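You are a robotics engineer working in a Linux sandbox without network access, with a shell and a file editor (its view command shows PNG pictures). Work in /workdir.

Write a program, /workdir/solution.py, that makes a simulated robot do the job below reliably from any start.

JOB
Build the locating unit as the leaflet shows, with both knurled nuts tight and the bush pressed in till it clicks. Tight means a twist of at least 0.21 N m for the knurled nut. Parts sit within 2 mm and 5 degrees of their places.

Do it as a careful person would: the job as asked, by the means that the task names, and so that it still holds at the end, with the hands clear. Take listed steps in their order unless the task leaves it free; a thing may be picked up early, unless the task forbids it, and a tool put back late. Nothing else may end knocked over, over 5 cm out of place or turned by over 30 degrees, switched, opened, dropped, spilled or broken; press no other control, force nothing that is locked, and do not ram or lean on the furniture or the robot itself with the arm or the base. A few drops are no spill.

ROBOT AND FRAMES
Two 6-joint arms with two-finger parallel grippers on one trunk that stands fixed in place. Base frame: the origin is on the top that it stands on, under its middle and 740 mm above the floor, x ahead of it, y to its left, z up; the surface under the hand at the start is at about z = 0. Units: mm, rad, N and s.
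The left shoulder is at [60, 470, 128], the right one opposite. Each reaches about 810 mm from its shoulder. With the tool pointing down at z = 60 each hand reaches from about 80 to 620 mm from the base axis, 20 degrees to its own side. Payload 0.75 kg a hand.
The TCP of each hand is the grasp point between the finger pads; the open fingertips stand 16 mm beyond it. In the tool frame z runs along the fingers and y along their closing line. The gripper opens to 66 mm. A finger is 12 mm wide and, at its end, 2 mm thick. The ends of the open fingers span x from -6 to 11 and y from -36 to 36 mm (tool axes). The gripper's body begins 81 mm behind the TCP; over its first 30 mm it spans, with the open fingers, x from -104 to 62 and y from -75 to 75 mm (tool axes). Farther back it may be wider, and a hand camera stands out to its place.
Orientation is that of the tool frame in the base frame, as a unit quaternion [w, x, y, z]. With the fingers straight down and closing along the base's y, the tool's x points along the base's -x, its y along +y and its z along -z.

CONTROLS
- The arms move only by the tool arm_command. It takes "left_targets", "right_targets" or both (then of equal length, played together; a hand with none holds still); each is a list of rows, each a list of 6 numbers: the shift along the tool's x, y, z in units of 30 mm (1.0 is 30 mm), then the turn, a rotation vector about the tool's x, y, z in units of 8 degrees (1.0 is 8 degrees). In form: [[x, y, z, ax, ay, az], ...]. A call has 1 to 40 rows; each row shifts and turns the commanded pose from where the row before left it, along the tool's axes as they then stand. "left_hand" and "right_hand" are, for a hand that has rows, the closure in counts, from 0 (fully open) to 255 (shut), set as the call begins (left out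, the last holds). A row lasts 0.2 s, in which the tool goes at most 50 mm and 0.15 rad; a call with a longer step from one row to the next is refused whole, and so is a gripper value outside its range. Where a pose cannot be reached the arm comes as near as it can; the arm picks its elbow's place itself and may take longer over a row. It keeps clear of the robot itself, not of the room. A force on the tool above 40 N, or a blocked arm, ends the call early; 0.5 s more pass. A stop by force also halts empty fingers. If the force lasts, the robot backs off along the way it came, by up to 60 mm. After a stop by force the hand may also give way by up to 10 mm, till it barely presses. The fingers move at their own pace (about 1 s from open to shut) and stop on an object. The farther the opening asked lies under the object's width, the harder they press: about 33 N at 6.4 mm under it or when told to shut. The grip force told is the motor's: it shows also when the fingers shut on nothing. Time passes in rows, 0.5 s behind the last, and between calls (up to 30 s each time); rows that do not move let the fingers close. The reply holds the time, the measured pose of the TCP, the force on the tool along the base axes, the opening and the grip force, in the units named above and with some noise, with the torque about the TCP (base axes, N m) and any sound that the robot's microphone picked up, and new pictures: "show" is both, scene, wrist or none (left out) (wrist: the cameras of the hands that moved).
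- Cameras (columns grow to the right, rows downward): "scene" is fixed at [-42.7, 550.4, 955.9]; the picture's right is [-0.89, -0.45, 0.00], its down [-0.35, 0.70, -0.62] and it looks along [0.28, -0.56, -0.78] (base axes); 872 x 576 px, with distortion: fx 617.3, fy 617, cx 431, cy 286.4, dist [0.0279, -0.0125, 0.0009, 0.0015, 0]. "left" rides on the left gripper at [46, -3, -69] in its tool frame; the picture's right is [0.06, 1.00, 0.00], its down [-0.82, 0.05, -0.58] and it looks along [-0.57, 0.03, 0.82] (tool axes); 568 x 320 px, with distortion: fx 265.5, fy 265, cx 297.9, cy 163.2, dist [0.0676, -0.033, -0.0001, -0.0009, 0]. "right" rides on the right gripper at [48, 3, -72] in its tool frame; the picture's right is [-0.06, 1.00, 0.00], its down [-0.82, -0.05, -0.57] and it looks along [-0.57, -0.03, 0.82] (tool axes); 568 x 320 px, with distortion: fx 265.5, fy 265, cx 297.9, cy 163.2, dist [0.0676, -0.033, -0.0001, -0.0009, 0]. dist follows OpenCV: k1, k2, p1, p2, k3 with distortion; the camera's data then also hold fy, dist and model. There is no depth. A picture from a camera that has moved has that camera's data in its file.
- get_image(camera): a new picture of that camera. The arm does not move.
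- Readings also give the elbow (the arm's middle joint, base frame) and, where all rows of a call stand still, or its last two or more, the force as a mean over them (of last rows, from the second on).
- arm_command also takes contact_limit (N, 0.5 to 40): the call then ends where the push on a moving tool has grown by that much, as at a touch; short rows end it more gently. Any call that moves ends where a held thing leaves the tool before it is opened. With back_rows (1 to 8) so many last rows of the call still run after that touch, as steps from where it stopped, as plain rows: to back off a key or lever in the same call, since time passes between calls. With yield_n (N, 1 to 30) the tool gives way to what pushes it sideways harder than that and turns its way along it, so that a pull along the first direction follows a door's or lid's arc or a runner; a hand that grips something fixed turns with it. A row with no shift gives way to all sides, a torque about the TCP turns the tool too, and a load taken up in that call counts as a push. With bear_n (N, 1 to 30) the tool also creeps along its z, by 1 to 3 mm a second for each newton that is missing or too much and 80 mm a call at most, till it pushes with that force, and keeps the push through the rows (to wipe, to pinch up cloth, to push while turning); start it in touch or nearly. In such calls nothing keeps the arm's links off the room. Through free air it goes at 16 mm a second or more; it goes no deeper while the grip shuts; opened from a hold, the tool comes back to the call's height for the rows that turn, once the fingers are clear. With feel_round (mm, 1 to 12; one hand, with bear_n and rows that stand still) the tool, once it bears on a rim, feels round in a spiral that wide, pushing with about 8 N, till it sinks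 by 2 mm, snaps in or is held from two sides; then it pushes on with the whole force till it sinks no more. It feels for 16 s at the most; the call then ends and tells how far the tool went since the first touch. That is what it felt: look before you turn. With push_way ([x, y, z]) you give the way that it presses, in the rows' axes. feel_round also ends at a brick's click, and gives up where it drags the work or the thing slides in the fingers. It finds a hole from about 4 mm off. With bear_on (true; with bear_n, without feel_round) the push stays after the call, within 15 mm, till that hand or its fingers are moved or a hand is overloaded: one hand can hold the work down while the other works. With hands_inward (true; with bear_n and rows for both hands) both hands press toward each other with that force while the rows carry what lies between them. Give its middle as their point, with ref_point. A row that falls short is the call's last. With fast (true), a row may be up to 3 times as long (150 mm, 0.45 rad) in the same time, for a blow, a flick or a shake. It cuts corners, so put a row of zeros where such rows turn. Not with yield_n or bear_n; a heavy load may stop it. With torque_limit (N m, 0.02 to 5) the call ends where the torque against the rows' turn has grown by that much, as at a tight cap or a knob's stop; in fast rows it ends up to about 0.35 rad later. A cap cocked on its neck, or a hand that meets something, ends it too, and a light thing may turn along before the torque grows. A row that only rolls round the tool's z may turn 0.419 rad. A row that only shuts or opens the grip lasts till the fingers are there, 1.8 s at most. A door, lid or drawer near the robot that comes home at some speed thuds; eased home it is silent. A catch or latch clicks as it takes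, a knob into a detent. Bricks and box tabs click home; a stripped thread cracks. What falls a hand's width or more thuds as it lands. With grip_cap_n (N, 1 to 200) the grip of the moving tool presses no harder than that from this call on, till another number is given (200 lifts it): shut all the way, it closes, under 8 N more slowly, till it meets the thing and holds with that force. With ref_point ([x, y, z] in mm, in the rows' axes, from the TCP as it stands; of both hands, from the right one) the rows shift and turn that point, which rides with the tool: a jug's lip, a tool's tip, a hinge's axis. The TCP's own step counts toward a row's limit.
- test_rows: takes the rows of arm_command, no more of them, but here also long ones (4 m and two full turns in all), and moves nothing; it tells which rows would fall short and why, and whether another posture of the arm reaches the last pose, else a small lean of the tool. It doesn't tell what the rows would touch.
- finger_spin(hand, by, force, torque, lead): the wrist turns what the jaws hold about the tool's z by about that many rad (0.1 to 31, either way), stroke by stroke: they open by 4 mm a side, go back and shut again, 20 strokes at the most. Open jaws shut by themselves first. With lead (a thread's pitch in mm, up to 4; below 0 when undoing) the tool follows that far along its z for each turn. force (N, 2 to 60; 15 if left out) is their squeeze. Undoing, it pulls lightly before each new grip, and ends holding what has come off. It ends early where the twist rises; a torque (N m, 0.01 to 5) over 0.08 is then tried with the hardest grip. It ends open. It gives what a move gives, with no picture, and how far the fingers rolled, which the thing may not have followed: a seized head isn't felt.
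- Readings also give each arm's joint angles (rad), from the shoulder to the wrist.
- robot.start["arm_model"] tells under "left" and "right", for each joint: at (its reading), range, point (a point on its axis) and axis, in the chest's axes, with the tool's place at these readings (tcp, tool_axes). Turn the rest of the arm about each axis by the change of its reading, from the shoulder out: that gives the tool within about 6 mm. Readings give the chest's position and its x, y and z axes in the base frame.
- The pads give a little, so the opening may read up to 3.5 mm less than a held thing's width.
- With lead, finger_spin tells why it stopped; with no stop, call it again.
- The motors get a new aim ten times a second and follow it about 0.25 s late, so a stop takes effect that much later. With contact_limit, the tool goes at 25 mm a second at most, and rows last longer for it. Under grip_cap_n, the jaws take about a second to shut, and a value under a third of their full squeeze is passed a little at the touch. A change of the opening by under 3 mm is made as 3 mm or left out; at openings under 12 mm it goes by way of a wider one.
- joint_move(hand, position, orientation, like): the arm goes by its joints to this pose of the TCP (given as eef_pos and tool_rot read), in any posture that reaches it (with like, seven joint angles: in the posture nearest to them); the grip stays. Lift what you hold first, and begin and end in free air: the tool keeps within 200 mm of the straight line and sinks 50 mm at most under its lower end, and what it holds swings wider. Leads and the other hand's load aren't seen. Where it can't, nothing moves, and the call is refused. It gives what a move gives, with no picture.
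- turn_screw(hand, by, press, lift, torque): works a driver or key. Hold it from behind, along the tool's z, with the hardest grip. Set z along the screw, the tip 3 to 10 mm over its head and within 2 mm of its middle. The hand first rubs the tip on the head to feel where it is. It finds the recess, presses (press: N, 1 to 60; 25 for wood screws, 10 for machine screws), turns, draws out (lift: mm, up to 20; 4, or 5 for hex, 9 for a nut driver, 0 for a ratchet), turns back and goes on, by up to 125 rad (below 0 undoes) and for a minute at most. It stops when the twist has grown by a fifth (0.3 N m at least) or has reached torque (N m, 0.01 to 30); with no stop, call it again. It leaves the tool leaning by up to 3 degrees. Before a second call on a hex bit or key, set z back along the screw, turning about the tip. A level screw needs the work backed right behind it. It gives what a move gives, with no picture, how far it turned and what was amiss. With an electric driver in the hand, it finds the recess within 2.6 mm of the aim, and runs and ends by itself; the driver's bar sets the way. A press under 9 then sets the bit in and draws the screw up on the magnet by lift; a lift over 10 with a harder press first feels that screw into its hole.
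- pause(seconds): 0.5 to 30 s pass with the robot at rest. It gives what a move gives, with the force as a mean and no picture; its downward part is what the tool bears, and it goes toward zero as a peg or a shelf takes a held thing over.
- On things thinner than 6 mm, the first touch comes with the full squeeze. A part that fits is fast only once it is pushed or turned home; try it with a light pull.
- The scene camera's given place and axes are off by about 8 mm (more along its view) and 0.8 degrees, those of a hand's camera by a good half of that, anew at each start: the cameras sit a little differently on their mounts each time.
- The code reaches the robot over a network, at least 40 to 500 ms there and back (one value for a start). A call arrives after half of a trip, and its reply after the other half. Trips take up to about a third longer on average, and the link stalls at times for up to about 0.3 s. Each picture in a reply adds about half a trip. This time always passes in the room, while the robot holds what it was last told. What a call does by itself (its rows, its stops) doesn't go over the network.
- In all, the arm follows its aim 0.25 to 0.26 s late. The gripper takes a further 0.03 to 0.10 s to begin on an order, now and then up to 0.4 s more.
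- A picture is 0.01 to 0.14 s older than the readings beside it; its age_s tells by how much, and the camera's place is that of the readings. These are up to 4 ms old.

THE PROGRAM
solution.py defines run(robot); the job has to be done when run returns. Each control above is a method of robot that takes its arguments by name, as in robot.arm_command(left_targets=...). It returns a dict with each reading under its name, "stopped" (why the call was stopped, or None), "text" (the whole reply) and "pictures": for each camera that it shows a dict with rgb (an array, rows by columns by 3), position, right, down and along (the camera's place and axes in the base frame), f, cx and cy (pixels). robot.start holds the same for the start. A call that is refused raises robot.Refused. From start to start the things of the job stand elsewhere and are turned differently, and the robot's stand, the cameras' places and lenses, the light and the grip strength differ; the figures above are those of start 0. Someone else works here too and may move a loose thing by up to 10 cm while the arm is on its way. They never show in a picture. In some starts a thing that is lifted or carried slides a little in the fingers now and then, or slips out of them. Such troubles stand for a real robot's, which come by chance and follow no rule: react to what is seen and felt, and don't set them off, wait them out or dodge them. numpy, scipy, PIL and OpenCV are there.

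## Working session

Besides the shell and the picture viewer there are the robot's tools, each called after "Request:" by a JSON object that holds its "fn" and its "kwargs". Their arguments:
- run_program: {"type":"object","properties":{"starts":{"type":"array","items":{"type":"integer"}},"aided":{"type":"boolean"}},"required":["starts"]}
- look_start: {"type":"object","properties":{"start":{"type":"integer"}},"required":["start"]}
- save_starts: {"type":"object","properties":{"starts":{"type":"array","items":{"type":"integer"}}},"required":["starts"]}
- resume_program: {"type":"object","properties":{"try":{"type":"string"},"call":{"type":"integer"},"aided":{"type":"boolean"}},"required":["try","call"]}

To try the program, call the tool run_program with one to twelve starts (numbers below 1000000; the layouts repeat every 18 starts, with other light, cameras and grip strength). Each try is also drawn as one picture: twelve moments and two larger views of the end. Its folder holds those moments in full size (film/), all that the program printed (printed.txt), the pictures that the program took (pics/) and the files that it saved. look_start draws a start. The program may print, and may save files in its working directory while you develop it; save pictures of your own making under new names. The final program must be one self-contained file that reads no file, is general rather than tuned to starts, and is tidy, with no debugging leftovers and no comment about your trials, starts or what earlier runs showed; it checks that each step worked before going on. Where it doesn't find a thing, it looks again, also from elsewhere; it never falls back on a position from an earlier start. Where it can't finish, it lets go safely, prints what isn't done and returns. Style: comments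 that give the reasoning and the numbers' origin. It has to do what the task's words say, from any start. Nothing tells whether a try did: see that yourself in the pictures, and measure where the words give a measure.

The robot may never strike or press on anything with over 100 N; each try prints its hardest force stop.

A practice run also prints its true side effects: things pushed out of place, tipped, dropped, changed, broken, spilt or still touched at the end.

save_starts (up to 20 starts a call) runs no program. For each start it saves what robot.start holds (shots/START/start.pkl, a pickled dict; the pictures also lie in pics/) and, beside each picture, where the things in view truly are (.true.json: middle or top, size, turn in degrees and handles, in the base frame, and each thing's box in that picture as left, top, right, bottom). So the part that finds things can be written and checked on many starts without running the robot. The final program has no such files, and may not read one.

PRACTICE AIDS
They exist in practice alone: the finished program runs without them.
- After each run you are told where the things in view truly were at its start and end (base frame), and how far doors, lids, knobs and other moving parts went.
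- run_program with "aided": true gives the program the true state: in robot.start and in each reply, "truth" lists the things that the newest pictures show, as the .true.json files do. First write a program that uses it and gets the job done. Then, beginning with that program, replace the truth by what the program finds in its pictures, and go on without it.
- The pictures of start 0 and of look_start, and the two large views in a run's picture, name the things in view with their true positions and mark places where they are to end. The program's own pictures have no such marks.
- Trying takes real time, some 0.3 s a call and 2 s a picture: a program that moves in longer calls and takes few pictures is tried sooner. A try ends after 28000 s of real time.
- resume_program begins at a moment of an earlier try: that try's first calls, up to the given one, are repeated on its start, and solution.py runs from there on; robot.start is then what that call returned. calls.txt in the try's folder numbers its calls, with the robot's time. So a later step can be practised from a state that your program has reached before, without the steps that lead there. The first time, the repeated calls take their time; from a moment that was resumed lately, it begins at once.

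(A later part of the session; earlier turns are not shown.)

```bash
cd /workdir; cat src/e_arm.py
```

```text
# ---------------------------------------------------------------------------------------------- moving an arm

ROW = np.repeat([30, 8 * DEG], 3)    # the units of arm_command's rows


class Trouble(Exception):
    """A step can't go on as planned, but may be tried again."""


class Stuck(Exception):
    """The job can't be finished."""


def quaternion_matrix(q):
    w, axis = q[0], np.array(q[1:], float)
    return cv2.Rodrigues(unit(axis) * 2 * np.arctan2(np.linalg.norm(axis), w))[0]


def camera_pose(picture):
    u, _, v = np.linalg.svd(np.array([picture['right'], picture['down'], picture['along']]).T)
    return pose(picture['position'], u @ v)


def gripper_points(width):
    """Points on the gripper (tool frame) and the room that each needs. The fingertips' corners come first."""
    points = []
    # The fingers taper: their depth, their span in x, and their inner and outer faces from the opening.
    for z, low, high, inner, outer in ((15.5, -6, 9, 0, 2.5), (8, -6, 11, 0, 5.5), (0, -7, 12, 1, 9), (-9, -10, 14, 2, 13),
                                       (-18, -13, 16, 3, 18), (-30, -18, 22, 4, 30), (-45, -22, 25, 6, 40), (-62, -24, 25, 6, 42)):
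        points += [(x, side * (width / 2 + y), z, 0 if z > -20 else 4)
                   for side in (-1, 1) for y in (inner, outer) for x in (low, (low + high) / 2, high)]
    points += [(x, y, -81, 10) for x in (-28, 0, 28) for y in np.linspace(-75, 75, 9)]
    points += [(x, y, -71, 10) for x in (42, 60) for y in (-18, 0, 18)]
    points += [(x, y, -94, 10) for x in (-104, -85, -65, -45) for y in (-20, 0, 20)]
    points += [(x, 0, z, 35) for x, z in ((-85, -120), (-40, -130), (30, -115), (0, -160), (0, -200))]
    return np.array(points, float)


# With the elbow straighter than this, the joints' friction alone reads as 30 N and nears the robot's force stop.
BENT = 0.78


def ease(hand, q):
    """How far joint readings are from the nearest limit, in rad; below zero they are out of bounds.

    The ranges are those of arm_model, less a margin for friction. The elbow must stay bent, the wrist off
    its singular straight, and the robot refuses to swing an arm more than 77 degrees toward its mast.
    """
    waist = (-75.5 * DEG, 1.2) if hand == 'left' else (-1.2, 75.5 * DEG)
    low, high = np.array([waist, (-1.6, 1.17), (0.55, 2.9), (-2.0, 2.0), (0.3, 2.12), (-2.97, 2.97)]).T
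    return np.minimum(q - low, high - q).min(-1)


class Arm:
    """Moves one arm to true poses and keeps its part of the filter up to date."""

    # What the joint offsets leave unexplained; it changes over some 150 mm of travel.
    SLACK = spread(0.4, 0.5, 0.12, 0.12)

    def __init__(self, robot, world, hand):
        self.robot, self.world, self.hand = robot, world, hand
        self.joints = world.put(Joints(hand), np.eye(4), np.array([2, 2, 2, 3, 3, 5]) * DEG)
        self.tool = world.put(Thing(), np.eye(4), self.SLACK, self.joints)
        mount = inverse(self._read_pose(robot.start)) @ camera_pose(robot.start['pictures'][hand])
        self.camera = world.put(Thing(), mount, spread(4.5, 9, 0.45, 0.45), self.tool)
        self.joints.reading = joints_for(hand, self._read_pose(robot.start))
        self.held, self.grip, self.heard, self.moves = None, None, '', 0
        self.tried = []    # tool poses that have failed in the present step
        self.note(robot.start)
        self._lose_track()

    def _read_pose(self, reply):
        return pose(reply[self.hand + '_eef_pos'], quaternion_matrix(reply[self.hand + '_tool_rot']))

    def note(self, reply):
        """Takes in a reply's readings."""
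        reading = joints_for(self.hand, self._read_pose(reply))
        way = np.abs(reading - self.joints.reading) @ (450, 450, 300, 150, 150, 50) / 150
        keep = np.exp(-way / 2)
        self.tool.local = moved(np.eye(4), keep * between(np.eye(4), self.tool.local))
        self.world.fade(self.tool, keep, np.sqrt(1 - keep ** 2) * self.SLACK)
        self.world.fade(self.joints, 1, np.full(6, 0.02 * DEG * np.sqrt(way)))
        self.joints.reading, self.reply, self.width = reading, reply, reply[self.hand + '_width']
        self.heard += str(reply.get('heard') or '')
        self.moves += 1

    def _lose_track(self):
        """Rows add to the commanded pose, which can't be read; some calls change it by an unknown amount."""
        self.goal, self.command, self.on_track = self.joints.reading, self._read_pose(self.reply), False
        self.way, self.bias = np.zeros(6), self._friction(self.goal)[0]

    def regain_track(self):
        """A joint move to where the arm is sets the commanded pose outright. For free air only."""
        if not self.on_track:
            place, rotation = (list(self.reply[self.hand + name]) for name in ('_eef_pos', '_tool_rot'))
            like = list(self.reply[self.hand + '_joint angles'])
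            try:
                reply = self.robot.joint_move(hand=self.hand, position=place, orientation=rotation, like=like)
            except self.robot.Refused:
                return
            self._lose_track()
            self.on_track = not reply['stopped']
            self.note(reply)

    def reading_for(self, tool):
        return (joints_for(self.hand, tool @ inverse(self.tool.local)) - self.joints.offsets + np.pi) % (2 * np.pi) - np.pi

    def pose_at(self, reading):
        return forward(self.hand, reading + self.joints.offsets) @ self.tool.local

    @property
    def aim(self):
        """Where the tool is meant to be."""
        return self.pose_at(self.goal)

    @property
    def holding(self):
        """The pads give by up to 3.5 mm; fingers that are closer than that have lost their part."""
        return -5 < self.width - self.grip.width < 2

    def _friction(self, q):
        """How far each joint sags under gravity, and how far friction makes it trail; fitted to test moves."""
        _, points, tool = links(self.hand, q)
        elbow, wrist, hand = (np.hypot(*(p - SHOULDER[self.hand])[:2]) for p in (points[2], points[3], tool[:3, 3] - 100 * tool[:3, 2]))
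        moment = 9.81e-3 * (0.5 * elbow * np.sign(q[1] + ELBOW_OFFSET) + 0.5 * wrist + 0.9 * hand)
        return np.array([0, 3.2 * moment, 6, 0, 3, 0]) * 1e-3, np.array([2.5, 1.9 * moment + 4.5, 6.5, 3, 3, 3]) * 1e-3

    def follow(self, path, opening=None, look=False, **options):
        """Leads the joints through a list of readings, a row or more for each. Gives a view if asked."""
        commands = []
        for q in path:
            self.way = np.where(abs(q - self.goal) > 4e-4, np.sign(q - self.goal), self.way)
            sag, trail = self._friction(q)
            self.goal = q
            commands.append(q - sag + self.way * trail + self.bias)
        rows, last = [], joints_for(self.hand, self.command)
        for q in commands:
            # A row that only rolls the wrist may be nearly three times as long as another.
            most = 0.41 if abs(q - last)[:5].max() < 1e-7 else 0.14
            # A nearly straight elbow has to move slowly, or its drag reads as a force that stops the arm.
            slow = abs(q - last)[2] / 0.025 if min(q[2], last[2]) < BENT + 0.3 else 0
            for count in itertools.count(int(max(abs(q - last).max() / 0.41, slow)) + 1):
                poses = [self.command] + [forward(self.hand, last + (q - last) * (i + 1) / count) for i in range(count)]
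                steps = np.array([between(a, b) for a, b in zip(poses, poses[1:])])
                if np.linalg.norm(steps[:, :3], axis=1).max() < 40 and np.linalg.norm(steps[:, 3:], axis=1).max() < most:
                    break
            rows += (steps / ROW).round(6).tolist()
            self.command, last = poses[-1], q
        rows += [[0.0] * 6] * (2 if look else 1)
        if opening is not None:
            options[self.hand + '_hand'] = int(np.clip(round(255 * (1 - opening / 66.4)), 0, 255))
        for first in range(0, len(rows), 40):
            show = 'wrist' if look and first + 40 >= len(rows) else 'none'
            try:
                reply = self.robot.arm_command(**{self.hand + '_targets': rows[first:first + 40]}, show=show, **options)
            except self.robot.Refused as refusal:
                reply = dict(self.reply, stopped=str(refusal))
            self.note(reply)
            if reply['stopped'] or 'out of reach' in reply['text']:
                self._lose_track()
                raise Trouble(f"the {self.hand} arm was stopped: {reply['stopped'] or 'out of reach'}")
        return self._view(reply) if look else None

    def _view(self, reply):
        return self.mask(self.world.view(reply['pictures'][self.hand], self.camera))

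    def mask(self, view, outline_only=False):
        return view.without_fingers(inverse(self.camera.local), self.width, outline_only)

    def find_fingers(self, view):
        """Corrects the camera's mount on the fingers and masks them anew. Only a clean fit counts, as they have inner edges too."""
        self.world.track(view.variant(valid=view.frame), self.tool, fingers(self.width), quality=0.87)
        return self.mask(view)

    def look(self):
        return self.follow([], look=True)

    def line(self, start, end, step):
        """Readings along a straight line between two tool poses."""
        twist = between(start, end)
        count = int(max(np.linalg.norm(twist[:3]), 300 * np.linalg.norm(twist[3:])) / step) + 1
        return [self.reading_for(moved(start, twist * (i + 1) / count)) for i in range(count)]

    def glide(self, target, step=3, **options):
        return self.follow(self.line(self.aim, target, step), **options)

    def approach(self, target, beyond=0, **options):
        """Comes down on a pose from 14 mm over it, and on by so much.

        Where a joint sticks depends on how it came, so each is brought in over a fresh stroke and always the
        same way; the error that is left then repeats itself and can be taken out.
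        """
        over = self.reading_for(raised(target, 14))
        run_up = np.where(self.reading_for(target) - over < -2e-3, -1, 1) * np.array([6, 0, 0, 12, 0, 12]) * 1e-3
        path = self.line(self.aim, self.pose_at(over - run_up), 15) + [over - run_up, over - run_up / 2, over]
        return self.follow(path + self.line(raised(target, 14), raised(target, -beyond), 3.5), **options)

    def learn(self):
        """Takes out most of the error that the last move in free air has left; the rest of it is chance."""
        self.bias = self.bias + 0.7 * np.clip(self.goal - self.joints.reading, -0.025, 0.025)

    def relax(self, tool):
        """Aims at a pose with no allowance for friction: the joints stay put, and give way alike to all sides."""
        self.goal = np.r_[self.reading_for(tool)[:5], self.goal[5]]
        self.way[:5] = 0

    def roll(self, angle, wait, **options):
        """Rolls the wrist to a reading, after some rows in which the fingers can move."""
        angles = np.linspace(self.goal[5], angle, int(abs(angle - self.goal[5]) / 0.4) + 2)[1:]
        return self.follow([self.goal] * wait + [np.r_[self.goal[:5], each] for each in angles], **options)

    @property
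    def twist(self):
        """The torque against a clockwise roll. It comes from the roll's own motor, which has little friction."""
        return -np.dot(self.reply[self.hand + '_wrist_torque'], self._read_pose(self.reply)[:3, 2])

    def room(self, tool, width, solids, cargo=None):
        """The least free room around the gripper, and around what it holds, at a pose."""
        points = gripper_points(width) if cargo is None else np.vstack([gripper_points(width), cargo])
        places = apply(tool, points[:, :3])
        return (np.minimum(solids.distance(places), places[:, 2] + 2) - points[:, 3]).min()

    def near_turret(self, tool):
        """The robot refuses no pose farther than this from the arm's foot; that was mapped with test_rows."""
        return np.linalg.norm(tool[:2, 3] - SHOULDER[self.hand][:2]) < 225 and tool[2, 3] < 135

    def admits(self, tool):
        """Whether the robot lets the hand come down to a pose, with 6 mm to spare toward the turret."""
        if not self.near_turret(tool):
            return True
        nearer = pose(6 * unit((SHOULDER[self.hand] - tool[:3, 3]) * (1, 1, 0))) @ tool
        over, *down = (self.reading_for(raised(nearer, up)) for up in (130, 45, -3))
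        poses = [forward(self.hand, q) for q in [*np.linspace(joints_for(self.hand, self.command), over, 6), *down]]
        rows = [(between(a, b) / ROW).round(6).tolist() for a, b in zip(poses, poses[1:])]
        try:
            return 'fall short' not in self.robot.test_rows(**{self.hand + '_targets': rows})['text']
        except self.robot.Refused:
            return False

    def within_reach(self, tool):
        """The pose itself, or the same place with the tool leaning out as far as keeps the elbow bent."""
        out = tool[:2, 3] - SHOULDER[self.hand][:2]
        for lean in np.arange(0, 50, 2) * DEG:
            leant = pose(tool[:3, 3], cv2.Rodrigues(np.r_[unit(out)[::-1] * (1, -1), 0] * lean)[0] @ tool[:3, :3])
            reading = self.reading_for(leant)
            if reading[2] > BENT - 0.08 and reading[4] < 2.1:
                break
        return leant

    def upright_path(self, tool, height):
        """Readings from a pose straight up to a height."""
        rises = np.linspace(0, max(height - tool[2, 3], 0), int(max(height - tool[2, 3], 0) / 18) + 2)
        return [self.reading_for(self.within_reach(raised(tool, rise))) for rise in rises]

    def travel(self, target, **options):
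        """Goes up, across and down to a pose, at the lowest height that keeps well clear of everything."""
        solids, cargo = self.world.solids(without=[self.held]), None
        if self.held:
            edges = apply(self.held.local, self.held.shape.fixed_edges[::4, :3])
            cargo = np.c_[edges, np.zeros(len(edges))]
        width, routes = max(self.width, options.get('opening', 0)), []
        for height, tuck in itertools.product((0, 110, 140, 170, 200, 240, 290), (0, 0.5)):
            up, down = self.upright_path(self.aim, height), self.upright_path(target, height)[::-1]
            # Tucking the arm in on the way takes the hand past the leaflet.
            count = int((abs(down[0] - up[-1]) * (500, 500, 400, 250, 250, 240)).max() / 30) + 2
            shares = np.linspace(0, 1, count)[:, None]
            across = up[-1] + shares * (down[0] - up[-1]) + tuck * np.sin(np.pi * shares) * (0, -0.6, 0.6, 0, 0, 0)
            finer = np.vstack([across, (across[1:] + across[:-1]) / 2])
            path = up + list(across[1:-1]) + down
            tools = [self.pose_at(q) for q in finer]
            if ease(self.hand, np.array(path)).min() > min(ease(self.hand, self.goal), 0) - 0.03 and not any(map(self.near_turret, tools)):
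                routes.append((min(self.room(tool, width, solids, cargo) for tool in tools), path))
                if routes[-1][0] > 18:
                    break
        room, path = max(routes, key=lambda route: route[0], default=(0, None))
        if room < 4:
            raise Trouble(f'the {self.hand} arm has no free way')
        self.bias = np.zeros(6)
        return self.follow([q for before, q in zip([self.goal] + path, path) if abs(q - before).max() > 1e-4], **options)

    def park(self):
        """Out to the arm's own side, clear of the other arm."""
        side = 1 if self.hand == 'left' else -1
        target = pose(SHOULDER[self.hand] + (210, side * 110, 200), rot_z(side * 0.48) @ DOWN)
        if np.linalg.norm(self.aim[:3, 3] - target[:3, 3]) > 40:
            self.travel(target)

    def viewpoints(self, target, distance, tilt, turn, leeway=40):
        """Tool poses that show a place over the fingertips, the best first.

        They keep near a distance, a tilt from straight above and a turn of the hand, the last within its leeway.
        """
        options = np.array(list(itertools.product(range(-leeway, leeway + 1, 20), (0, 12, 24), range(-30, 36, 5), (0, 35, 70))))
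        turns, tilts, leans, farther = options[np.argsort(abs(options) @ (1 / 40, 1 / 10, 1 / 15, 1 / 30), kind='stable')].T
        out = heading(np.array(target[:2]) - SHOULDER[self.hand][:2])
        # The line of sight that passes over the fingertips lies 19 degrees off the tool's axis.
        rotations = rot_z(out) @ rot_y(-leans * DEG) @ rot_z((turn + turns) * DEG) @ rot_y((19 - tilt - tilts) * DEG) @ DOWN
        ahead = self.camera.local[:3, 3] + np.outer(distance + farther, rot_y(-19 * DEG)[:, 2])
        tools = pose(target - np.einsum('nij,nj->ni', rotations, ahead), rotations)
        readings, solids = self.reading_for(tools), self.world.solids(without=[self.held])
        return (tool for tool in tools[(ease(self.hand, readings) > 0.03) & (readings[:, 2] > BENT)]
                if not self.near_turret(tool) and self.room(tool, 66, solids) > 25)
```

```bash
cd /workdir; cat src/b_shapes.py; cat dev/cfg.py
```

```text
# ---------------------------------------------------------------------------------------------- models of the things

def line(start, end, spacing=3.5):
    """Edge samples, each a point and a tangent."""
    start, end = np.array(start, float), np.array(end, float)
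    count = max(2, round(np.linalg.norm(end - start) / spacing))
    along = (np.arange(count)[:, None] + 0.5) / count
    return np.c_[start + along * (end - start), np.tile(unit(end - start), (count, 1))]


def outline(corners, spacing=3.5):
    return np.vstack([line(a, b, spacing) for a, b in zip(corners, corners[1:] + corners[:1])])


def rectangle(half_x, half_y, z, x=0, spacing=3.5):
    return outline([(x + i * half_x, j * half_y, z) for i, j in ((-1, -1), (1, -1), (1, 1), (-1, 1))], spacing)


def circle(radius, z, x=0, y=0, count=16):
    angles = np.linspace(0, 2 * np.pi, max(count, round(3 * radius)), endpoint=False)
    c, s = np.cos(angles), np.sin(angles)
    return np.c_[x + radius * c, y + radius * s, z + 0 * c, -s, c, 0 * c]


def block(half_x, half_y, height, x=0):
    """A solid: its middle's pose, its half sizes, and whether it is round about its z."""
    return pose((x, 0, height / 2)), (half_x, half_y, height / 2), False


def cylinder(radius, bottom, top, x=0, y=0):
    return pose((x, y, (bottom + top) / 2)), (radius, radius, (top - bottom) / 2), True


class Solids:
    """Blocks and cylinders, for lines of sight and for distances."""

    def __init__(self, solids):
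        self.inverses = np.array([inverse(middle) for middle, _, _ in solids]).reshape(-1, 4, 4)
        self.halves = np.array([half for _, half, _ in solids], float).reshape(-1, 1, 3)
        self.round = np.array([is_round for _, _, is_round in solids], bool).reshape(-1, 1)

    def _local(self, points):
        return points @ self.inverses[:, :3, :3].transpose(0, 2, 1) + self.inverses[:, None, :3, 3]

    def hide(self, points, eye, margin=-0.5):
        """Which points are hidden from the eye. With the solids shrunk a little, their own edges are not."""
        half = self.halves + margin
        start = self._local(points)
        way = self._local(eye[None]) - start + 1e-9
        one, other = (-half - start) / way, (half - start) / way
        enter, leave = np.minimum(one, other).max(2), np.maximum(one, other).min(2)
        square = (way[..., :2] ** 2).sum(2)
        nearest = -(start[..., :2] * way[..., :2]).sum(2) / square
        chord = np.sqrt(np.maximum(nearest ** 2 - ((start[..., :2] ** 2).sum(2) - half[..., 0] ** 2) / square, 0))
        enter = np.where(self.round, np.maximum(enter, nearest - chord), enter)
        leave = np.where(self.round, np.minimum(leave, nearest + chord), leave)
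        return (np.minimum(leave, 1) > np.maximum(enter, 0)).any(0)

    def distance(self, points):
        """From each point to the nearest solid; below zero inside."""
        local = self._local(points)
        out = np.abs(local) - self.halves
        radial = np.hypot(local[..., 0], local[..., 1]) - self.halves[..., 0]
        out[..., 0] = np.where(self.round, radial, out[..., 0])
        out[..., 1] = np.where(self.round, -1e3, out[..., 1])
        return (np.linalg.norm(np.maximum(out, 0), axis=2) + np.minimum(out.max(2), 0)).min(0, initial=1e3)


class Shape:
    """A thing's solids, edges and colour, with the origin in the middle of its underside.

    turned holds (x, y, profile of radii and heights) of its round portions, whose outline depends on the view;
    skin holds points that show its colour, beside points that don't; period is the turn after which it looks
    alike (0 if it is round); contrast scales how strong an edge has to be; deck is the height of its flat top.
    """

    own = np.eye(4)    # the part's own frame, which differs once it has toppled
    by_hue, slack = False, 0.0    # whether its edges are sought in the picture's hue, and how many mm they may be off

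    def __init__(self, solids=(), edges=(), turned=(), skin=(), beside=(), colour=None, period=0.0, contrast=1.0, deck=0.0):
        self.solids, self.colour, self.period, self.contrast, self.deck = list(solids), colour, period, contrast, deck
        self.fixed_edges = np.vstack([np.zeros((0, 6)), *edges])
        self.skin, self.beside = (np.vstack([np.zeros((0, 6)), *samples])[:, :3] for samples in (skin, beside))
        flanks = [np.zeros((0, 5))]
        for x, y, profile in turned:
            for (r0, z0), (r1, z1) in zip(profile, profile[1:]):
                if z1 > z0:
                    self.solids.append(cylinder(min(r0, r1), z0, z1, x, y))
                    flanks += [[x, y, r, z, (r1 - r0) / (z1 - z0)] for r, _, z, *_ in line((r0, 0, z0), (r1, 0, z1), 2.2)]
        self.flanks = np.vstack(flanks)
        self.body = Solids(self.solids)
        self.radius = np.linalg.norm(self.fixed_edges[:, :2], axis=1).max(initial=0)

    def edges(self, eye):
        """The edge samples that the thing itself doesn't hide from an eye given in its own frame.

        A last column is 1 for a true edge and 0 for the outline of a round flank.
        """
        x, y, radius, z, slope = self.flanks.T
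        grazing = (radius + slope * (eye[2] - z)) / (np.hypot(eye[0] - x, eye[1] - y) + 1e-9)
        samples = [np.c_[self.fixed_edges, np.ones(len(self.fixed_edges))]]
        for side in (-1, 1):
            angle = np.arctan2(eye[1] - y, eye[0] - x) + side * np.arccos(np.clip(grazing, -1, 1))
            c, s = np.cos(angle), np.sin(angle)
            samples.append(np.c_[x + radius * c, y + radius * s, z, slope * c, slope * s, 1 + 0 * c, 0 * c][abs(grazing) < 0.9])
        samples = np.vstack(samples)
        return samples[~self.body.hide(samples[:, :3], eye)]


class Toppled(Shape):
    """A round part that has fallen over by so many degrees. It may be given the shape that its hue shows."""

    def __init__(self, upright, angle, in_hue=None):
        rims = upright.fixed_edges[:, :3]
        own = pose(rotation=rot_y(angle * DEG)) @ pose((0, 0, -rims[:, 2].max() / 2))
        self.upright, self.own = in_hue or upright, raised(own, -apply(own, rims)[:, 2].min())
        self.by_hue, self.slack = (True, 1.0) if in_hue else (False, 0.0)
        super().__init__([(self.own @ middle, half, is_round) for middle, half, is_round in upright.solids],
                         [self._carry(self.upright.fixed_edges)], skin=[self._carry(np.tile(self.upright.skin, 2))],
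                         colour=upright.colour, period=0 if angle == 180 else 2 * np.pi, contrast=self.upright.contrast)

    def _carry(self, samples):
        return np.c_[apply(self.own, samples[:, :3]), samples[:, 3:6] @ self.own[:3, :3].T, samples[:, 6:]]

    def edges(self, eye):
        return self._carry(self.upright.edges(apply(inverse(self.own), eye)))


def plate(thickness, colour, marks=(), bosses=()):
    """The plates are 124 x 40 mm, with holes for the studs and the dowels."""
    holes = [circle(radius, thickness, side * x) for side in (-1, 1) for x, radius in ((STUD_Y, 5.7), (DOWEL_Y, 6.3))]
    corners = [line((x, y, 0), (x, y, thickness)) for x in (-61.9, 61.9) for y in (-19.9, 19.9)]
    edges = [rectangle(62, 20, thickness), rectangle(61.5, 19.5, 0), *corners, *holes, *marks]
    skin = [line((-60, y, thickness), (60, y, thickness), 10) for y in (-14, 14)]
    return Shape([block(62, 20, thickness), *bosses], edges, skin=skin, colour=colour, period=np.pi, deck=thickness)


def round_part(profile, rims, skin, colour, contrast=1.0):
    return Shape(edges=[circle(*rim, count=26) for rim in rims], turned=[(0, 0, profile)],
                 skin=[circle(*ring) for ring in skin], colour=colour, contrast=contrast)


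def dowel(*marks):
    """It mirrors what is around it, so its outline is faint."""
    return round_part([(5.9, 0), (5.9, 65)], [(5.9, 1), (4.9, 65), *marks], [(6, 35), (6, 55)], 'steel', 0.6)


def leaflet():
    """A sheet of 421 x 303 mm leaning back by 30 degrees on a prop; the origin is under the sheet's middle."""
    sheet, prop = pose((-76, 0, 2), rot_y(30 * DEG)), pose((117, 0, 0), rot_y(-9 * DEG))
    face = [tuple(corner) for corner in apply(sheet, [(0, -210.5, 0), (0, 210.5, 0), (0, 210.5, 303), (0, -210.5, 303)])]
    slabs = [(sheet @ pose((10, 0, 151)), (10, 210, 151), False), (prop @ pose((-10, 0, 132)), (10, 210, 132), False)]
    under = block(75, 210, 60, 35)    # nothing is sought beneath the sheet
    return Shape([*slabs, under], [outline(face, 9)], colour='white', period=2 * np.pi, contrast=1.5,
                 skin=[line(*apply(sheet, [(-1, -200, up), (-1, 200, up)]), 40) for up in (30, 120, 210, 285)],
                 beside=[line((-95, -200, 0), (-95, 200, 0), 20)])


# All sizes were measured by fitting these models to close pictures from many sides.
BASE_TOP, BOARD_TOP, RAIL_TOP, STUD_TOP = 24.0, 22.0, 20.0, 90.0
DOWEL_Y, STUD_Y = 26.0, 48.0
SHAPES = {
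    'base': Shape([block(54.5, 89.5, BASE_TOP)],
                  [rectangle(54.3, 89.2, BASE_TOP), rectangle(54.6, 89.5, 0, spacing=7), rectangle(6.9, 45, BASE_TOP, -42.1)]
                  + [circle(6.5, BASE_TOP, 0, y) for y in (-DOWEL_Y, DOWEL_Y)]
                  + [circle(3.9, STUD_TOP, 0, y) for y in (-STUD_Y, STUD_Y)]
                  + [circle(5, 28.3, x, y) for x in (-41, 41) for y in (-76, 76)],
                  turned=[(0, y, [(4.8, BASE_TOP), (4.8, STUD_TOP)]) for y in (-STUD_Y, STUD_Y)],
                  skin=[rectangle(27, 82, BASE_TOP, spacing=15), line((48, -60, BASE_TOP), (48, 60, BASE_TOP), 15)],
                  colour='steel', period=2 * np.pi, deck=BASE_TOP),
    'board': Shape([block(130, 75, BOARD_TOP)], [rectangle(129.6, 74.6, BOARD_TOP, spacing=6), rectangle(129.6, 74.4, 0, spacing=12)],
                   skin=[rectangle(122, 67, BOARD_TOP, spacing=25), line((-100, 0, BOARD_TOP), (100, 0, BOARD_TOP), 25)],
                   beside=[rectangle(145, 90, 0, spacing=25)], colour='white', period=np.pi, deck=BOARD_TOP),
    'leaflet': leaflet(),
    'rails': Shape([block(5, 38, RAIL_TOP, x) for x in (-33, 33)]),
    'wall': Shape([block(100, 1000, 1000, 550)]),    # in the frame of the base, which is screwed to the top
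    'riser': plate(30, 'yellow'),
    'blue shim': plate(5, 'blue'),
    'green shim': plate(4, 'green'),
    'red shim': plate(3, 'red'),
    'retainer': plate(14, 'black', [circle(11.5, 14), circle(14.85, 14.5), circle(18, 14.5)], [cylinder(17.5, 10, 14)]),
    'dowel': dowel(),
    'washer': round_part([(12.8, 0), (12.8, 4)], [(12.8, 0.5), (12.7, 3.9), (5.7, 4)], [(9.5, 4)], 'steel'),
    'nut': round_part([(10, 0), (10, 6), (15.05, 6), (15.05, 20)], [(5.4, 0), (9.8, 0), (14.9, 6), (14.75, 20), (5.4, 20)],
                      [(8, 0), (12.5, 6), (15.1, 13), (10, 20)], 'black'),
    'bush': round_part([(11.3, 0), (11.3, 13.5), (13.8, 13.5), (13.8, 17)], [(8.5, 0), (11.3, 1.2), (13.7, 17), (8.5, 17)],
                       [(11, 17), (11.3, 6)], 'brass or gleam'),
    'ring': round_part([(16.9, 0), (16.9, 12)], [(16.85, 0), (16.85, 11.7), (8.4, 11.7)], [(12.7, 12)], 'orange'),
    'pin': round_part([(7.7, 0), (7.7, 27), (11.45, 27), (11.45, 56), (9, 66), (4, 74)], [(7.7, 0), (11.45, 27), (4, 74)],
                      [(11.45, 45), (10.2, 61), (6.5, 70)], 'polished'),
}
# Where parts are kept, by what lies under them: the dowels stand in holes of the board, whose dark rim shows
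# better than they do, the washers lie on its posts, and the shims on two rails.
KEPT = {('dowel', 'board'): (dowel((7.6, 17)), 5.0), ('washer', 'board'): (SHAPES['washer'], 34.0),
        **{(kind, None): (SHAPES[kind], RAIL_TOP) for kind in SHAPES if 'shim' in kind}}
# How a part that has slipped out may lie: on its side or upside down. The bush's flange keeps its axis aslant.
TOPPLED = {kind: [Toppled(SHAPES[kind], angle) for angle in angles]
           for kind, angles in (('dowel', [90]), ('pin', [90]), ('ring', [90]), ('nut', [90, 180]), ('bush', [76, 180]))}
# On its side a nut shows mostly its knurl, which takes on the tint of the wood, and the bush gleams only in a stripe.
TOPPLED['nut'][0].colour, TOPPLED['bush'][0].colour = 'dark', 'brass'
# A dowel that lies on the wood mirrors it along its sides, so the steel's hue shows in a strip only 8 to 11 mm wide.
ON_WOOD = {TOPPLED['dowel'][0]: Toppled(SHAPES['dowel'], 90, round_part(
    [(4.7, 1), (4.7, 64)], [(4.7, 1), (4.7, 64)], [(5.9, 15), (5.9, 50)], 'steel'))}
# The robot's own stand: the camera mast at the origin, and each arm's foot plate and turret.
STAND = [cylinder(50, 0, 50), cylinder(35, 50, 400, -10)] + [
    cylinder(radius, 0, top, *SHOULDER[hand][:2]) for hand in HANDS for radius, top in ((105, 15), (70, 130))]


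def finger_outline(width, side):
    """A finger as its hand's camera sees it (tool frame): down its back, round its tip and up its inner edge."""
    corners = np.array([(14.79, 14.87, -15), (9.01, 2.17, 14), (7.5, 0, 15.35), (0, 0, 15.1), (-1.38, 0, 14), (-21.18, 5.53, -40)])
    return (corners + (0, width / 2, 0)) * (1, side, 1)


def fingers(width):
    outlines = [finger_outline(width, side) for side in (-1, 1)]
    return Shape(edges=[line(corners[i], corners[i + 1], 1.5) for corners in outlines for i in (0, 2, 4)], contrast=4)


import S, numpy as np, traceback
RESUME=None   # path of a checkpoint
UPTO=99
def DROPS(start): return 0.1    # chance of a forced drop in a carry
def MAXCALLS(start): return 800
def install(H):
    use=S.Bench.use
    def _use(s,arm):
        if H.G['n']>MAXCALLS(H.G.get('start')): raise S.Stuck('call limit of the harness')
        return use(s,arm)
    S.Bench.use=_use
    do=S.Job.do
    def _do(s,step):
        H.checkpoint(step.kind); do(s,step)
        t=min(H.truth_of(step.kind),key=lambda t:np.linalg.norm(np.array(t[0][:2])-step.part.pose[:2,3]),default=None)
        H.print('   TRUTH',step.kind,t,'seat',s.seat(step)[:3,3].round(1))
    S.Job.do=_do
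class Dropper:
    """opens the fingers at a random row of a carry"""
    def __init__(s,H,robot,p): s.H,s.r,s.p,s.rng=H,robot,p,np.random.default_rng(H.G['start']); s.start,s.Refused=robot.start,robot.Refused
    def __getattr__(s,n): return getattr(s.r,n)
    def __reduce__(s): return (type(None),())
    def arm_command(s,**k):
        h='left' if 'left_targets' in k else 'right'; job=s.H.G['job']; arm=job.arms[h=='right']; rows=k[h+'_targets']
        if arm.held and len(rows)>17 and k['show']=='wrist' and s.rng.random()<s.p:
            n=int(s.rng.integers(2,len(rows)-3)); s.r.arm_command(**{h+'_targets':rows[:n]},show='none')
            s.r.arm_command(**{h+'_targets':rows[n:n+2],h+'_hand':int(max(0,255*(1-(arm.width+7)/66.4)))},show='none')
            r=s.r.arm_command(**{h+'_targets':[[0]*6],h+'_hand':255},show='wrist')
            s.H.print('FORCED DROP',arm.held.kind,'row',n,'of',len(rows),'at',r[h+'_eef_pos'],s.H.truth_of(arm.held.kind))
            return dict(r,stopped='forced drop')
        return s.r.arm_command(**k)
def main(H,robot):
    if DROPS(H.G['start']): robot=Dropper(H,robot,DROPS(H.G['start']))
    job=H.restore(RESUME,robot) if RESUME else S.Job(robot)
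    try:
        if RESUME: H.G['n']=int(RESUME.split('/')[-1][:-4])
        else: job.prepare(); H.report(job,H.G['start']); H.print('prepared at %.0f s'%H.G['t'],job.missing(S.WANTED))
        for step in job.steps[:UPTO]:
            if not step.done: job.do(step)
        H.checkpoint('end'); H.print('ALL DONE at %.0f s'%H.G['t'])
    except (S.Trouble,S.Stuck) as e: H.print('STOPPED',e)
    job.leave()
```

```bash
cd /workdir; cat src/d_world.py; cat tmp/mk1.txt; ps aux | grep mkdata | head
```

```text
# ---------------------------------------------------------------------------------------------- the estimate

class Thing:
    """Something with an uncertain pose relative to its parent (None for the robot's base frame)."""

    def __init__(self, kind=None):
        self.kind, self.shape = kind, SHAPES.get(kind, Shape())
        self.parent, self.local, self.slots = None, np.eye(4), None
        self.credit = 1    # how often it was seen, less how often it was plainly not there

    @property
    def pose(self):
        return self.local if self.parent is None else self.parent.pose @ self.local

    def twists(self):
        """How an error in each of its six values moves it, as twists in the base frame."""
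        return adjoint(self.pose)

    def correct(self, step):
        self.local = moved(self.local, step)


class Joints(Thing):
    """An arm's end. Its six values are the joints' offsets from their readings, which stay nearly constant."""

    def __init__(self, hand):
        super().__init__()
        self.hand, self.reading, self.offsets = hand, np.zeros(6), np.zeros(6)

    @property
    def pose(self):
        return forward(self.hand, self.reading + self.offsets)

    def twists(self):
        axes, points, _ = links(self.hand, self.reading + self.offsets)
        return np.c_[np.cross(points, axes), axes].T

    def correct(self, step):
        self.offsets = self.offsets + step


def spread(across, up, tilt, turn):
    """Standard deviations of a pose: sideways and along its z in mm, tilt and turn in degrees."""
    return np.array([across, across, up, tilt * DEG, tilt * DEG, turn * DEG])


class World:
    """One Kalman filter over the arms, the cameras and all things that have been found."""

    # What no number of edges makes up for: a model's small errors and the lens's.
    FIT_FLOOR = np.diag(spread(0.12, 0.2, 0.12, 0.08) ** 2)

    def __init__(self):
        self.things, self.covariance = [], np.zeros((0, 0))
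        self.wood, self.bare = {}, np.zeros(GRID.shape[:2], bool)

    def put(self, thing, local, deviations, parent=None):
        """Enters a thing, or forgets what was known of it."""
        if thing.slots is None:
            thing.slots = slice(len(self.covariance), len(self.covariance) + 6)
            self.covariance = np.pad(self.covariance, (0, 6))
        if thing not in self.things:
            self.things.append(thing)
        thing.local, thing.parent = local, parent
        self.fade(thing, 0, deviations)
        return thing

    def fade(self, thing, keep, deviations, about=np.eye(4)):
        """Keeps a share of a thing's error and adds new uncertainty, with turns about a point of the thing."""
        self.covariance[thing.slots] *= keep
        self.covariance[:, thing.slots] *= keep
        self.covariance[thing.slots, thing.slots] += adjoint(about) * np.square(deviations) @ adjoint(about).T

    def drop(self, thing):
        self.things = [each for each in self.things if thing not in (each, each.parent)]

    def all(self, kind):
        return [thing for thing in self.things if thing.kind == kind]

    def loose(self, kinds):
        return [thing for thing in self.things if thing.kind in kinds and thing.parent is None]

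    def solids(self, frame=np.eye(4), without=()):
        into = inverse(frame)
        placed = [(into @ thing.pose, thing.shape.solids) for thing in self.things if thing not in without]
        return Solids([(where @ middle, half, is_round) for where, solids in placed + [(into, STAND)]
                       for middle, half, is_round in solids])

    def relative(self, camera, thing):
        """A thing's pose in a camera, how it depends on the filter's values, and its covariance."""
        jacobian = np.zeros((6, len(self.covariance)))
        for link, sign in ((thing, 1), (camera, -1)):
            while link is not None:
                jacobian[:, link.slots] += sign * link.twists()
                link = link.parent
        jacobian = adjoint(inverse(thing.pose)) @ jacobian
        return inverse(camera.pose) @ thing.pose, jacobian, jacobian @ self.covariance @ jacobian.T + self.FIT_FLOOR

    def absorb(self, thing, match):
        """The filter's update, repeated because the first corrections of the joints are large."""
        soften = np.linalg.inv(np.eye(6) + match.information @ self.FIT_FLOOR)
        information, pull = soften @ match.information, soften @ match.pull
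        total = np.zeros(len(self.covariance))
        for _ in range(3):
            expected, jacobian, _ = self.relative(match.view.camera, thing)
            shared = self.covariance @ jacobian.T
            gain = shared @ np.linalg.inv(np.eye(6) + information @ jacobian @ shared)
            step = gain @ (pull - information @ (between(match.pose, expected) - jacobian @ total)) - total
            total += step
            for each in self.things:
                each.correct(step[each.slots])
        self.covariance = self.covariance - gain @ information @ shared.T
        self.covariance = (self.covariance + self.covariance.T) / 2

    def view(self, picture, camera):
        """Prepares a picture. Colours are judged against the wood in each camera's first, wide picture."""
        view = View(picture, camera)
        if camera not in self.wood:
            tints = view.tints[view.valid > 0]
            wooden = (tints[:, 0] > 0.1) & (tints[:, 0] < 0.5) & (tints[:, 1] < -0.18) & (tints[:, 1] > -0.7) & (tints[:, 2] > 4.2)
            self.wood[camera] = np.median(tints[wooden if wooden.any() else ~wooden], axis=0)
        view.wood = self.wood[camera]
        return view

    def match(self, view, thing, shape=None):
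        """Fits a thing near where it is expected, as widely as that is uncertain. Nothing is changed yet."""
        shape = shape or thing.shape
        expected, _, covariance = self.relative(view.camera, thing)
        others = self.solids(view.camera.pose, without=[thing])
        pixel = max(expected[2, 3], 50) / view.focal[0]
        deviations = np.sqrt(np.diag(covariance))
        radius = min(3 * deviations[:2].max(), 120)
        swing = 2.5 * deviations[5] if shape.period else 0
        starts = [expected]
        if radius + swing * shape.radius > 6 * pixel and expected[2, 3] > 50:
            # Turn and height are stepped so that the outline shifts by some five pixels from one to the next.
            span = shape.radius / pixel / 5
            turns = np.linspace(-swing, swing, 2 * min(round(swing * span), 5) + 1) if swing * span > 0.5 else [0]
            rise = 2.5 * deviations[2]
            count = min(round(rise / np.linalg.norm(expected[:3, 3]) * span), 6)
            tried = [expected @ pose((0, 0, up), rot_z(turn)) for turn in turns
                     for up in (np.linspace(-rise, rise, 2 * count + 1) if count else [0])]
            starts += [start for _, start in best_shifts(view, shape, tried, expected[:3, :2].T, radius)[:6]]
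        blur = radius + 3 * (deviations[2] + deviations[3:5].max() * shape.radius)
        matches = [Match(view, shape, start, expected, covariance, others, np.clip(blur / pixel, 3, 8)) for start in starts]
        # From some sides a dowel on the wood shows better without the hue; but then only a clean fit counts.
        if shape.by_hue and (plain := self.match(view, thing, TOPPLED['dowel'][0])).sure and plain.rims > 0.75:
            matches.append(plain)
        return max(matches, key=lambda match: match.merit)

    def track(self, view, thing, shape=None, quality=0.5):
        """Updates a thing from a view and gives the match, or None. Where it was sought widely, a poor fit may be chance."""
        match, wide = self.match(view, thing, shape), np.diag(self.relative(view.camera, thing)[2]).max() > 10 ** 2
        if match.convincing and match.quality > quality and (match.sure or not wide):
            self.absorb(thing, match)
            return match
        return None

    def turned_over(self, view, part):
        """Notes if a part is upside down after all. From afar, or along its axis, it passes for an upright one."""
        flipped = TOPPLED.get(part.kind, [None])[-1]
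        if part.shape is not SHAPES[part.kind] or not flipped or flipped.period:
            return False
        match = self.match(view, part, flipped)
        if match.convincing and match.merit > self.match(view, part).merit + 0.02:
            part.shape = flipped
        return part.shape is flipped

    @staticmethod
    def in_sight(view, thing):
        return view.shows(apply(inverse(view.camera.pose) @ thing.pose, thing.shape.fixed_edges[:, :3])).mean() > 0.4

    def track_held(self, view, part, pinch):
        """Updates a part that is pinched at a point along its y. It may have slid on the pads or swung between them."""
        steady = self.match(view, part)
        if steady.seen > 0.15 and steady.rims < 0.7:
            # A slender part has the leverage to be swung far.
            fits = [(self._slid(view, part, pinch, swing), swing) for swing in ((0, 40, -40, 80, -80) if part.kind in SLENDER else (0,))]
            slid, swing = max(fits, key=lambda fit: fit[0].merit - 0.1 * (fit[1] != 0))
            # One camera tells little about depth and tilt, so a slide counts only if it shifts the outline clearly.
            rims = part.shape.fixed_edges[:, :3]
            shift = np.linalg.norm(view.project(apply(slid.pose, rims)) - view.project(apply(steady.pose, rims)), axis=1).mean()
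            if slid.seen > 0.15 and slid.quality > (0.7 if swing else 0.5) and slid.rims > max(steady.rims + 0.3, 0.7) and shift > 3:
                print(f'    SLID {swing} {between(inverse(view.camera.pose) @ part.pose @ pinch, slid.pose @ pinch).round(2)} rims {steady.rims:.2f} -> {slid.rims:.2f} q {slid.quality:.2f} seen {slid.seen:.2f}')  # dbg
                part.local = swung(part.local, pinch, swing)
                self.fade(part, 1, SLIDE, pinch)
                return self.absorb(part, slid)
        if steady.seen > 0.15 and steady.quality > 0.5:
            self.absorb(part, steady)
        else:  # dbg
            print(f'    held part unseen q {steady.quality:.2f} c {steady.colour:.2f} seen {steady.seen:.2f}')  # dbg

    def _slid(self, view, part, pinch, swing):
        """The best fit of a held part that has slid by some mm and swung by about so many degrees."""
        expected, _, covariance = self.relative(view.camera, part)
        expected, covariance = swung(expected, pinch, swing), covariance + adjoint(pinch) * SLIDE ** 2 @ adjoint(pinch).T
        starts = [swung(expected, pinch, more) for more in range(-20, 21, 4)]
        starts = starts[3:8] + [start for _, start in best_shifts(view, part.shape, starts, expected[:3, [0, 2]].T, 8)[:4]]
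        others = self.solids(view.camera.pose, without=[part])
        return max((Match(view, part.shape, start, expected, covariance, others, 8) for start in starts), key=lambda match: match.merit)

    def review(self, view):
        """Checks the loose parts in a view, and drops what was a false find or has been taken away."""
        for part in self.loose(PARTS):
            if np.linalg.norm(part.pose[:3, 3] - view.camera.pose[:3, 3]) < sight(part.kind):
                match = self.match(view, part)
                if match.seen > 0.3 and match.convincing and match.quality > 0.58:
                    self.absorb(part, match)
                    part.credit = min(part.credit + 1, 3)
                elif match.seen > 0.5:
                    part.credit -= 1
                    print(f'    missed {part.kind} {part.pose[:3, 3].round()} q {match.quality:.2f} seen {match.seen:.2f} credit {part.credit}')  # dbg
                    if not part.credit:
                        self.drop(part)

    def note_bare_top(self, view):
        """Marks where the wood shows: there is clutter on the top that has no model."""
        points = apply(inverse(view.camera.pose), GRID)
        self.bare |= view.shows(points) & (points[..., 2] < 500) & (sample(view.like('wood'), view.project(points)) > 0.5)

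    def shown(self, view, farthest):
        """The cells of the top on which a part would show whole, and near enough."""
        points = apply(inverse(view.camera.pose), CELLS + (0, 0, BASE_TOP + 1))
        in_sight = cv2.erode((view.shows(points) & (np.linalg.norm(points, axis=2) < farthest)).astype(np.uint8), np.ones((5, 5)))
        return (in_sight > 0) & ~self.solids(view.camera.pose).hide(points.reshape(-1, 3), np.zeros(3)).reshape(in_sight.shape)

    def postures(self, kind, places, astray):
        """For each place, how a thing can rest there, as (shape, height): as it is kept, or in any way if it is astray."""
        floors = [(0.0, None)] * len(places)
        for thing in self.things:
            if thing.shape.deck and kind in PARTS:
                under = thing.shape.body.distance(apply(inverse(thing.pose), np.c_[places, 0 * places[:, 0] + thing.pose[2, 3] + 1.5])) < 0
                top = round(thing.pose[2, 3] + thing.shape.deck)
                floors = [(top, thing.kind) if covers and top > floor[0] else floor for covers, floor in zip(under, floors)]
        every = [([KEPT[kind, below]] if (kind, below) in KEPT else [])
                 + [(shape if below else ON_WOOD.get(shape, shape), height) for shape in [SHAPES[kind]] + TOPPLED.get(kind, [])]
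                 for height, below in floors]
        home = 'board' if kind in ON_BOARD else None
        return every if astray else [postures[:below == home] for postures, (_, below) in zip(every, floors)]

    def search(self, view, kind, astray):
        """Looks for one more thing of a kind. Gives the best find, as enter takes it, or None."""
        view = self._without_known_edges(view) if astray else view
        into, others = inverse(view.camera.pose), self.solids(view.camera.pose)
        rounds = Solids([(into @ thing.pose @ solid[0], *solid[1:]) for thing in self.things for solid in thing.shape.solids if solid[2]])
        places = LEAFLET_SEEDS if kind == 'leaflet' else self._seeds(view, kind)
        proposals = {}
        for place, postures in zip(places, self.postures(kind, places, astray)):
            for rank, (shape, height) in enumerate(postures):
                # Turning in steps that shift its far end by 8 mm keeps an outline within the blur of the coarse search.
                turns = np.arange(0, shape.period, 8 / shape.radius) if shape.period else [0]
                if kind == 'leaflet':
                    turns = np.arange(-0.5, 0.5, 0.05)
                starts = [into @ pose((*place, height), rot_z(turn)) for turn in turns]
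                for score, start in best_shifts(view, shape, starts, into[:3, :2].T, 0.4 * shape.radius + 15 if is_large(kind) else 22)[:2]:
                    proposals.setdefault(shape, []).append((score, start, height, rank))
        finds = []
        for shape, entries in proposals.items():
            entries.sort(key=lambda entry: -entry[0])
            free = (entry for entry in entries if self._stands_free(shape, entry[1], others, rounds))
            for _, start, height, rank in itertools.islice(free, 12):
                # A plate that was dropped may lie aslant on something.
                for doubt, deviations in enumerate([RESTING, ASLANT] if astray and shape.deck else [RESTING]):
                    covariance = self._covariance_at(view.camera, view.camera.pose @ start) + np.diag(deviations ** 2)
                    match = Match(view, shape, start, start, covariance, others, 6 + 2 * doubt)
                    if (self._is_find(kind, match) and self._stands_free(shape, match.pose, others, rounds)
                            and (shape, height) in self.postures(kind, (view.camera.pose @ match.pose)[None, :2, 3], astray)[0]):
                        finds.append((match.merit - 0.04 * min(rank, 2) - 0.12 * doubt, match, height, deviations))
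        return max(finds, key=lambda find: find[0])[1:] if finds else None

    def _without_known_edges(self, view):
        """With all postures to choose from, some shape would be found along the edges of what is known."""
        valid = view.valid.copy()
        for thing in self.things:
            where = inverse(view.camera.pose) @ thing.pose
            edges = thing.shape.edges(inverse(where)[:3, 3])
            ends = apply(where, edges[:, None, :3] + np.array([[-3], [3]]) * edges[:, None, 3:6])
            cv2.polylines(valid, view.project(ends[view.shows(ends).all(1)]).round().astype(np.int32), False, 0, 2)
        return view.variant(valid=valid)

    @staticmethod
    def _is_find(kind, match):
        """The leaflet is too big for one picture, but a corner with two clean edges tells enough."""
        seen, quality = {'leaflet': (0.18, 0.85), 'board': (0.4, 0.8), 'base': (0.4, 0.72)}.get(kind, (0.4, 0.65))
        # Any two lines side by side pass for a dowel's flanks, though seldom in the hue.
        rims = 0.62 if kind == 'dowel' and not match.shape.by_hue else 0.5
        return match.convincing and match.colour > 0.4 and match.seen > seen and match.quality > quality and match.rims > rims

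    @staticmethod
    def _stands_free(shape, where, others, rounds):
        """It may not lie within something known, nor line up with a known round thing, whose edges could pass for its own."""
        edges = apply(where, shape.edges(inverse(where)[:3, 3])[::3, :3])
        return (len(edges) > 0 and others.distance(apply(where, shape.skin)).min() > -2
                and rounds.hide(3 * edges, np.zeros(3), margin=1.5).mean() < 0.4)

    def _seeds(self, view, kind):
        """Small things are sought all over the top; for the large ones only the best patches of their colour are tried."""
        shape, spacing = SHAPES[kind], 5 if is_large(kind) else 30
        places, middle = GRID[::spacing // 5, ::spacing // 5], shape.skin.mean(0)
        points = apply(inverse(view.camera.pose), places + (0, 0, middle[2] + 8))
        in_sight = view.shows(points) & (np.linalg.norm(points, axis=2) < sight(kind))
        if not is_large(kind):
            return places[cv2.dilate(in_sight.astype(np.uint8), np.ones((3, 3))) * (points[..., 2] > 40) > 0][:, :2]
        like, size = sample(view.like(shape.colour), view.project(points)) * in_sight, shape.radius / 3 / spacing
        patch = cv2.GaussianBlur(like, (0, 0), size) - 0.7 * cv2.GaussianBlur(like, (0, 0), 2.5 * size)
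        peaks = (patch == cv2.dilate(patch, np.ones((int(2 * size) | 1,) * 2))) & (patch > 0.08)
        return places[peaks][np.argsort(-patch[peaks])[:8], :2] - (middle[0], 0)

    def _covariance_at(self, camera, where):
        """How uncertain a known pose is as a camera sees it."""
        probe = Thing()
        probe.local, probe.slots = where, slice(0, 6)
        _, jacobian, _ = self.relative(camera, probe)
        jacobian[:, probe.slots] -= np.eye(6)
        return jacobian @ self.covariance @ jacobian.T

    def enter(self, kind, match, height, deviations):
        """Enters a thing that was found, with the rails under a shim and the wall behind the base."""
        thing, where = Thing(kind), match.view.camera.pose @ match.pose
        level = pose((*where[:2, 3], height), rot_z(heading(where[:3, 0])))
        thing.shape = match.shape
        self.put(thing, level if deviations is RESTING else where, deviations * (3, 3, 1, 1, 1, 2))
        self.absorb(thing, match)
        if 'shim' in kind and height == RAIL_TOP and deviations is RESTING:
            self.put(Thing('rails'), raised(thing.pose, -RAIL_TOP), np.zeros(6))
        if kind == 'base':
            self.put(Thing('wall'), np.eye(4), np.zeros(6), thing)
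        return thing


def swung(where, pinch, degrees):
    return where @ pinch @ pose(rotation=rot_y(degrees * DEG)) @ inverse(pinch)


def is_large(kind):
    return SHAPES[kind].radius > 50


def sight(kind):
    """Up to what distance a thing shows well enough: the smallest then span some ten pixels."""
    return 900 if kind in LANDMARKS else 330 if kind in ON_BOARD else 450


LANDMARKS = ('base', 'leaflet', 'board')
ON_BOARD = ('nut', 'bush', 'washer', 'dowel')
PARTS = ('riser', 'green shim', 'blue shim', 'red shim', 'retainer', 'ring', *ON_BOARD, 'pin')
# The top in steps of 5 mm, and in cells of 20 mm.
GRID = np.stack(np.meshgrid(np.arange(-90, 760, 5.0), np.arange(-640, 641, 5.0), 0.0, indexing='ij'), -1)[:, :, 0]
CELLS = GRID[::4, ::4]
LEAFLET_SEEDS = np.array([(x, y) for x in range(400, 800, 120) for y in range(-420, 421, 120)], float)
# How far a part may get out of place in the fingers; the pads allow no more than a slide and a swing.
SLIDE = np.array([3, 0.5, 3, 0.7 * DEG, 7 * DEG, 0.7 * DEG])
# A thing that rests somewhere is level and at a known height; its place and turn are free.
RESTING, ASLANT = spread(10, 0.3, 0.2, 10), spread(10, 8, 7, 10)


agent    12033  0.0  0.0   4320  2648 ?        S    12:14   0:00 grep mkdata
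```

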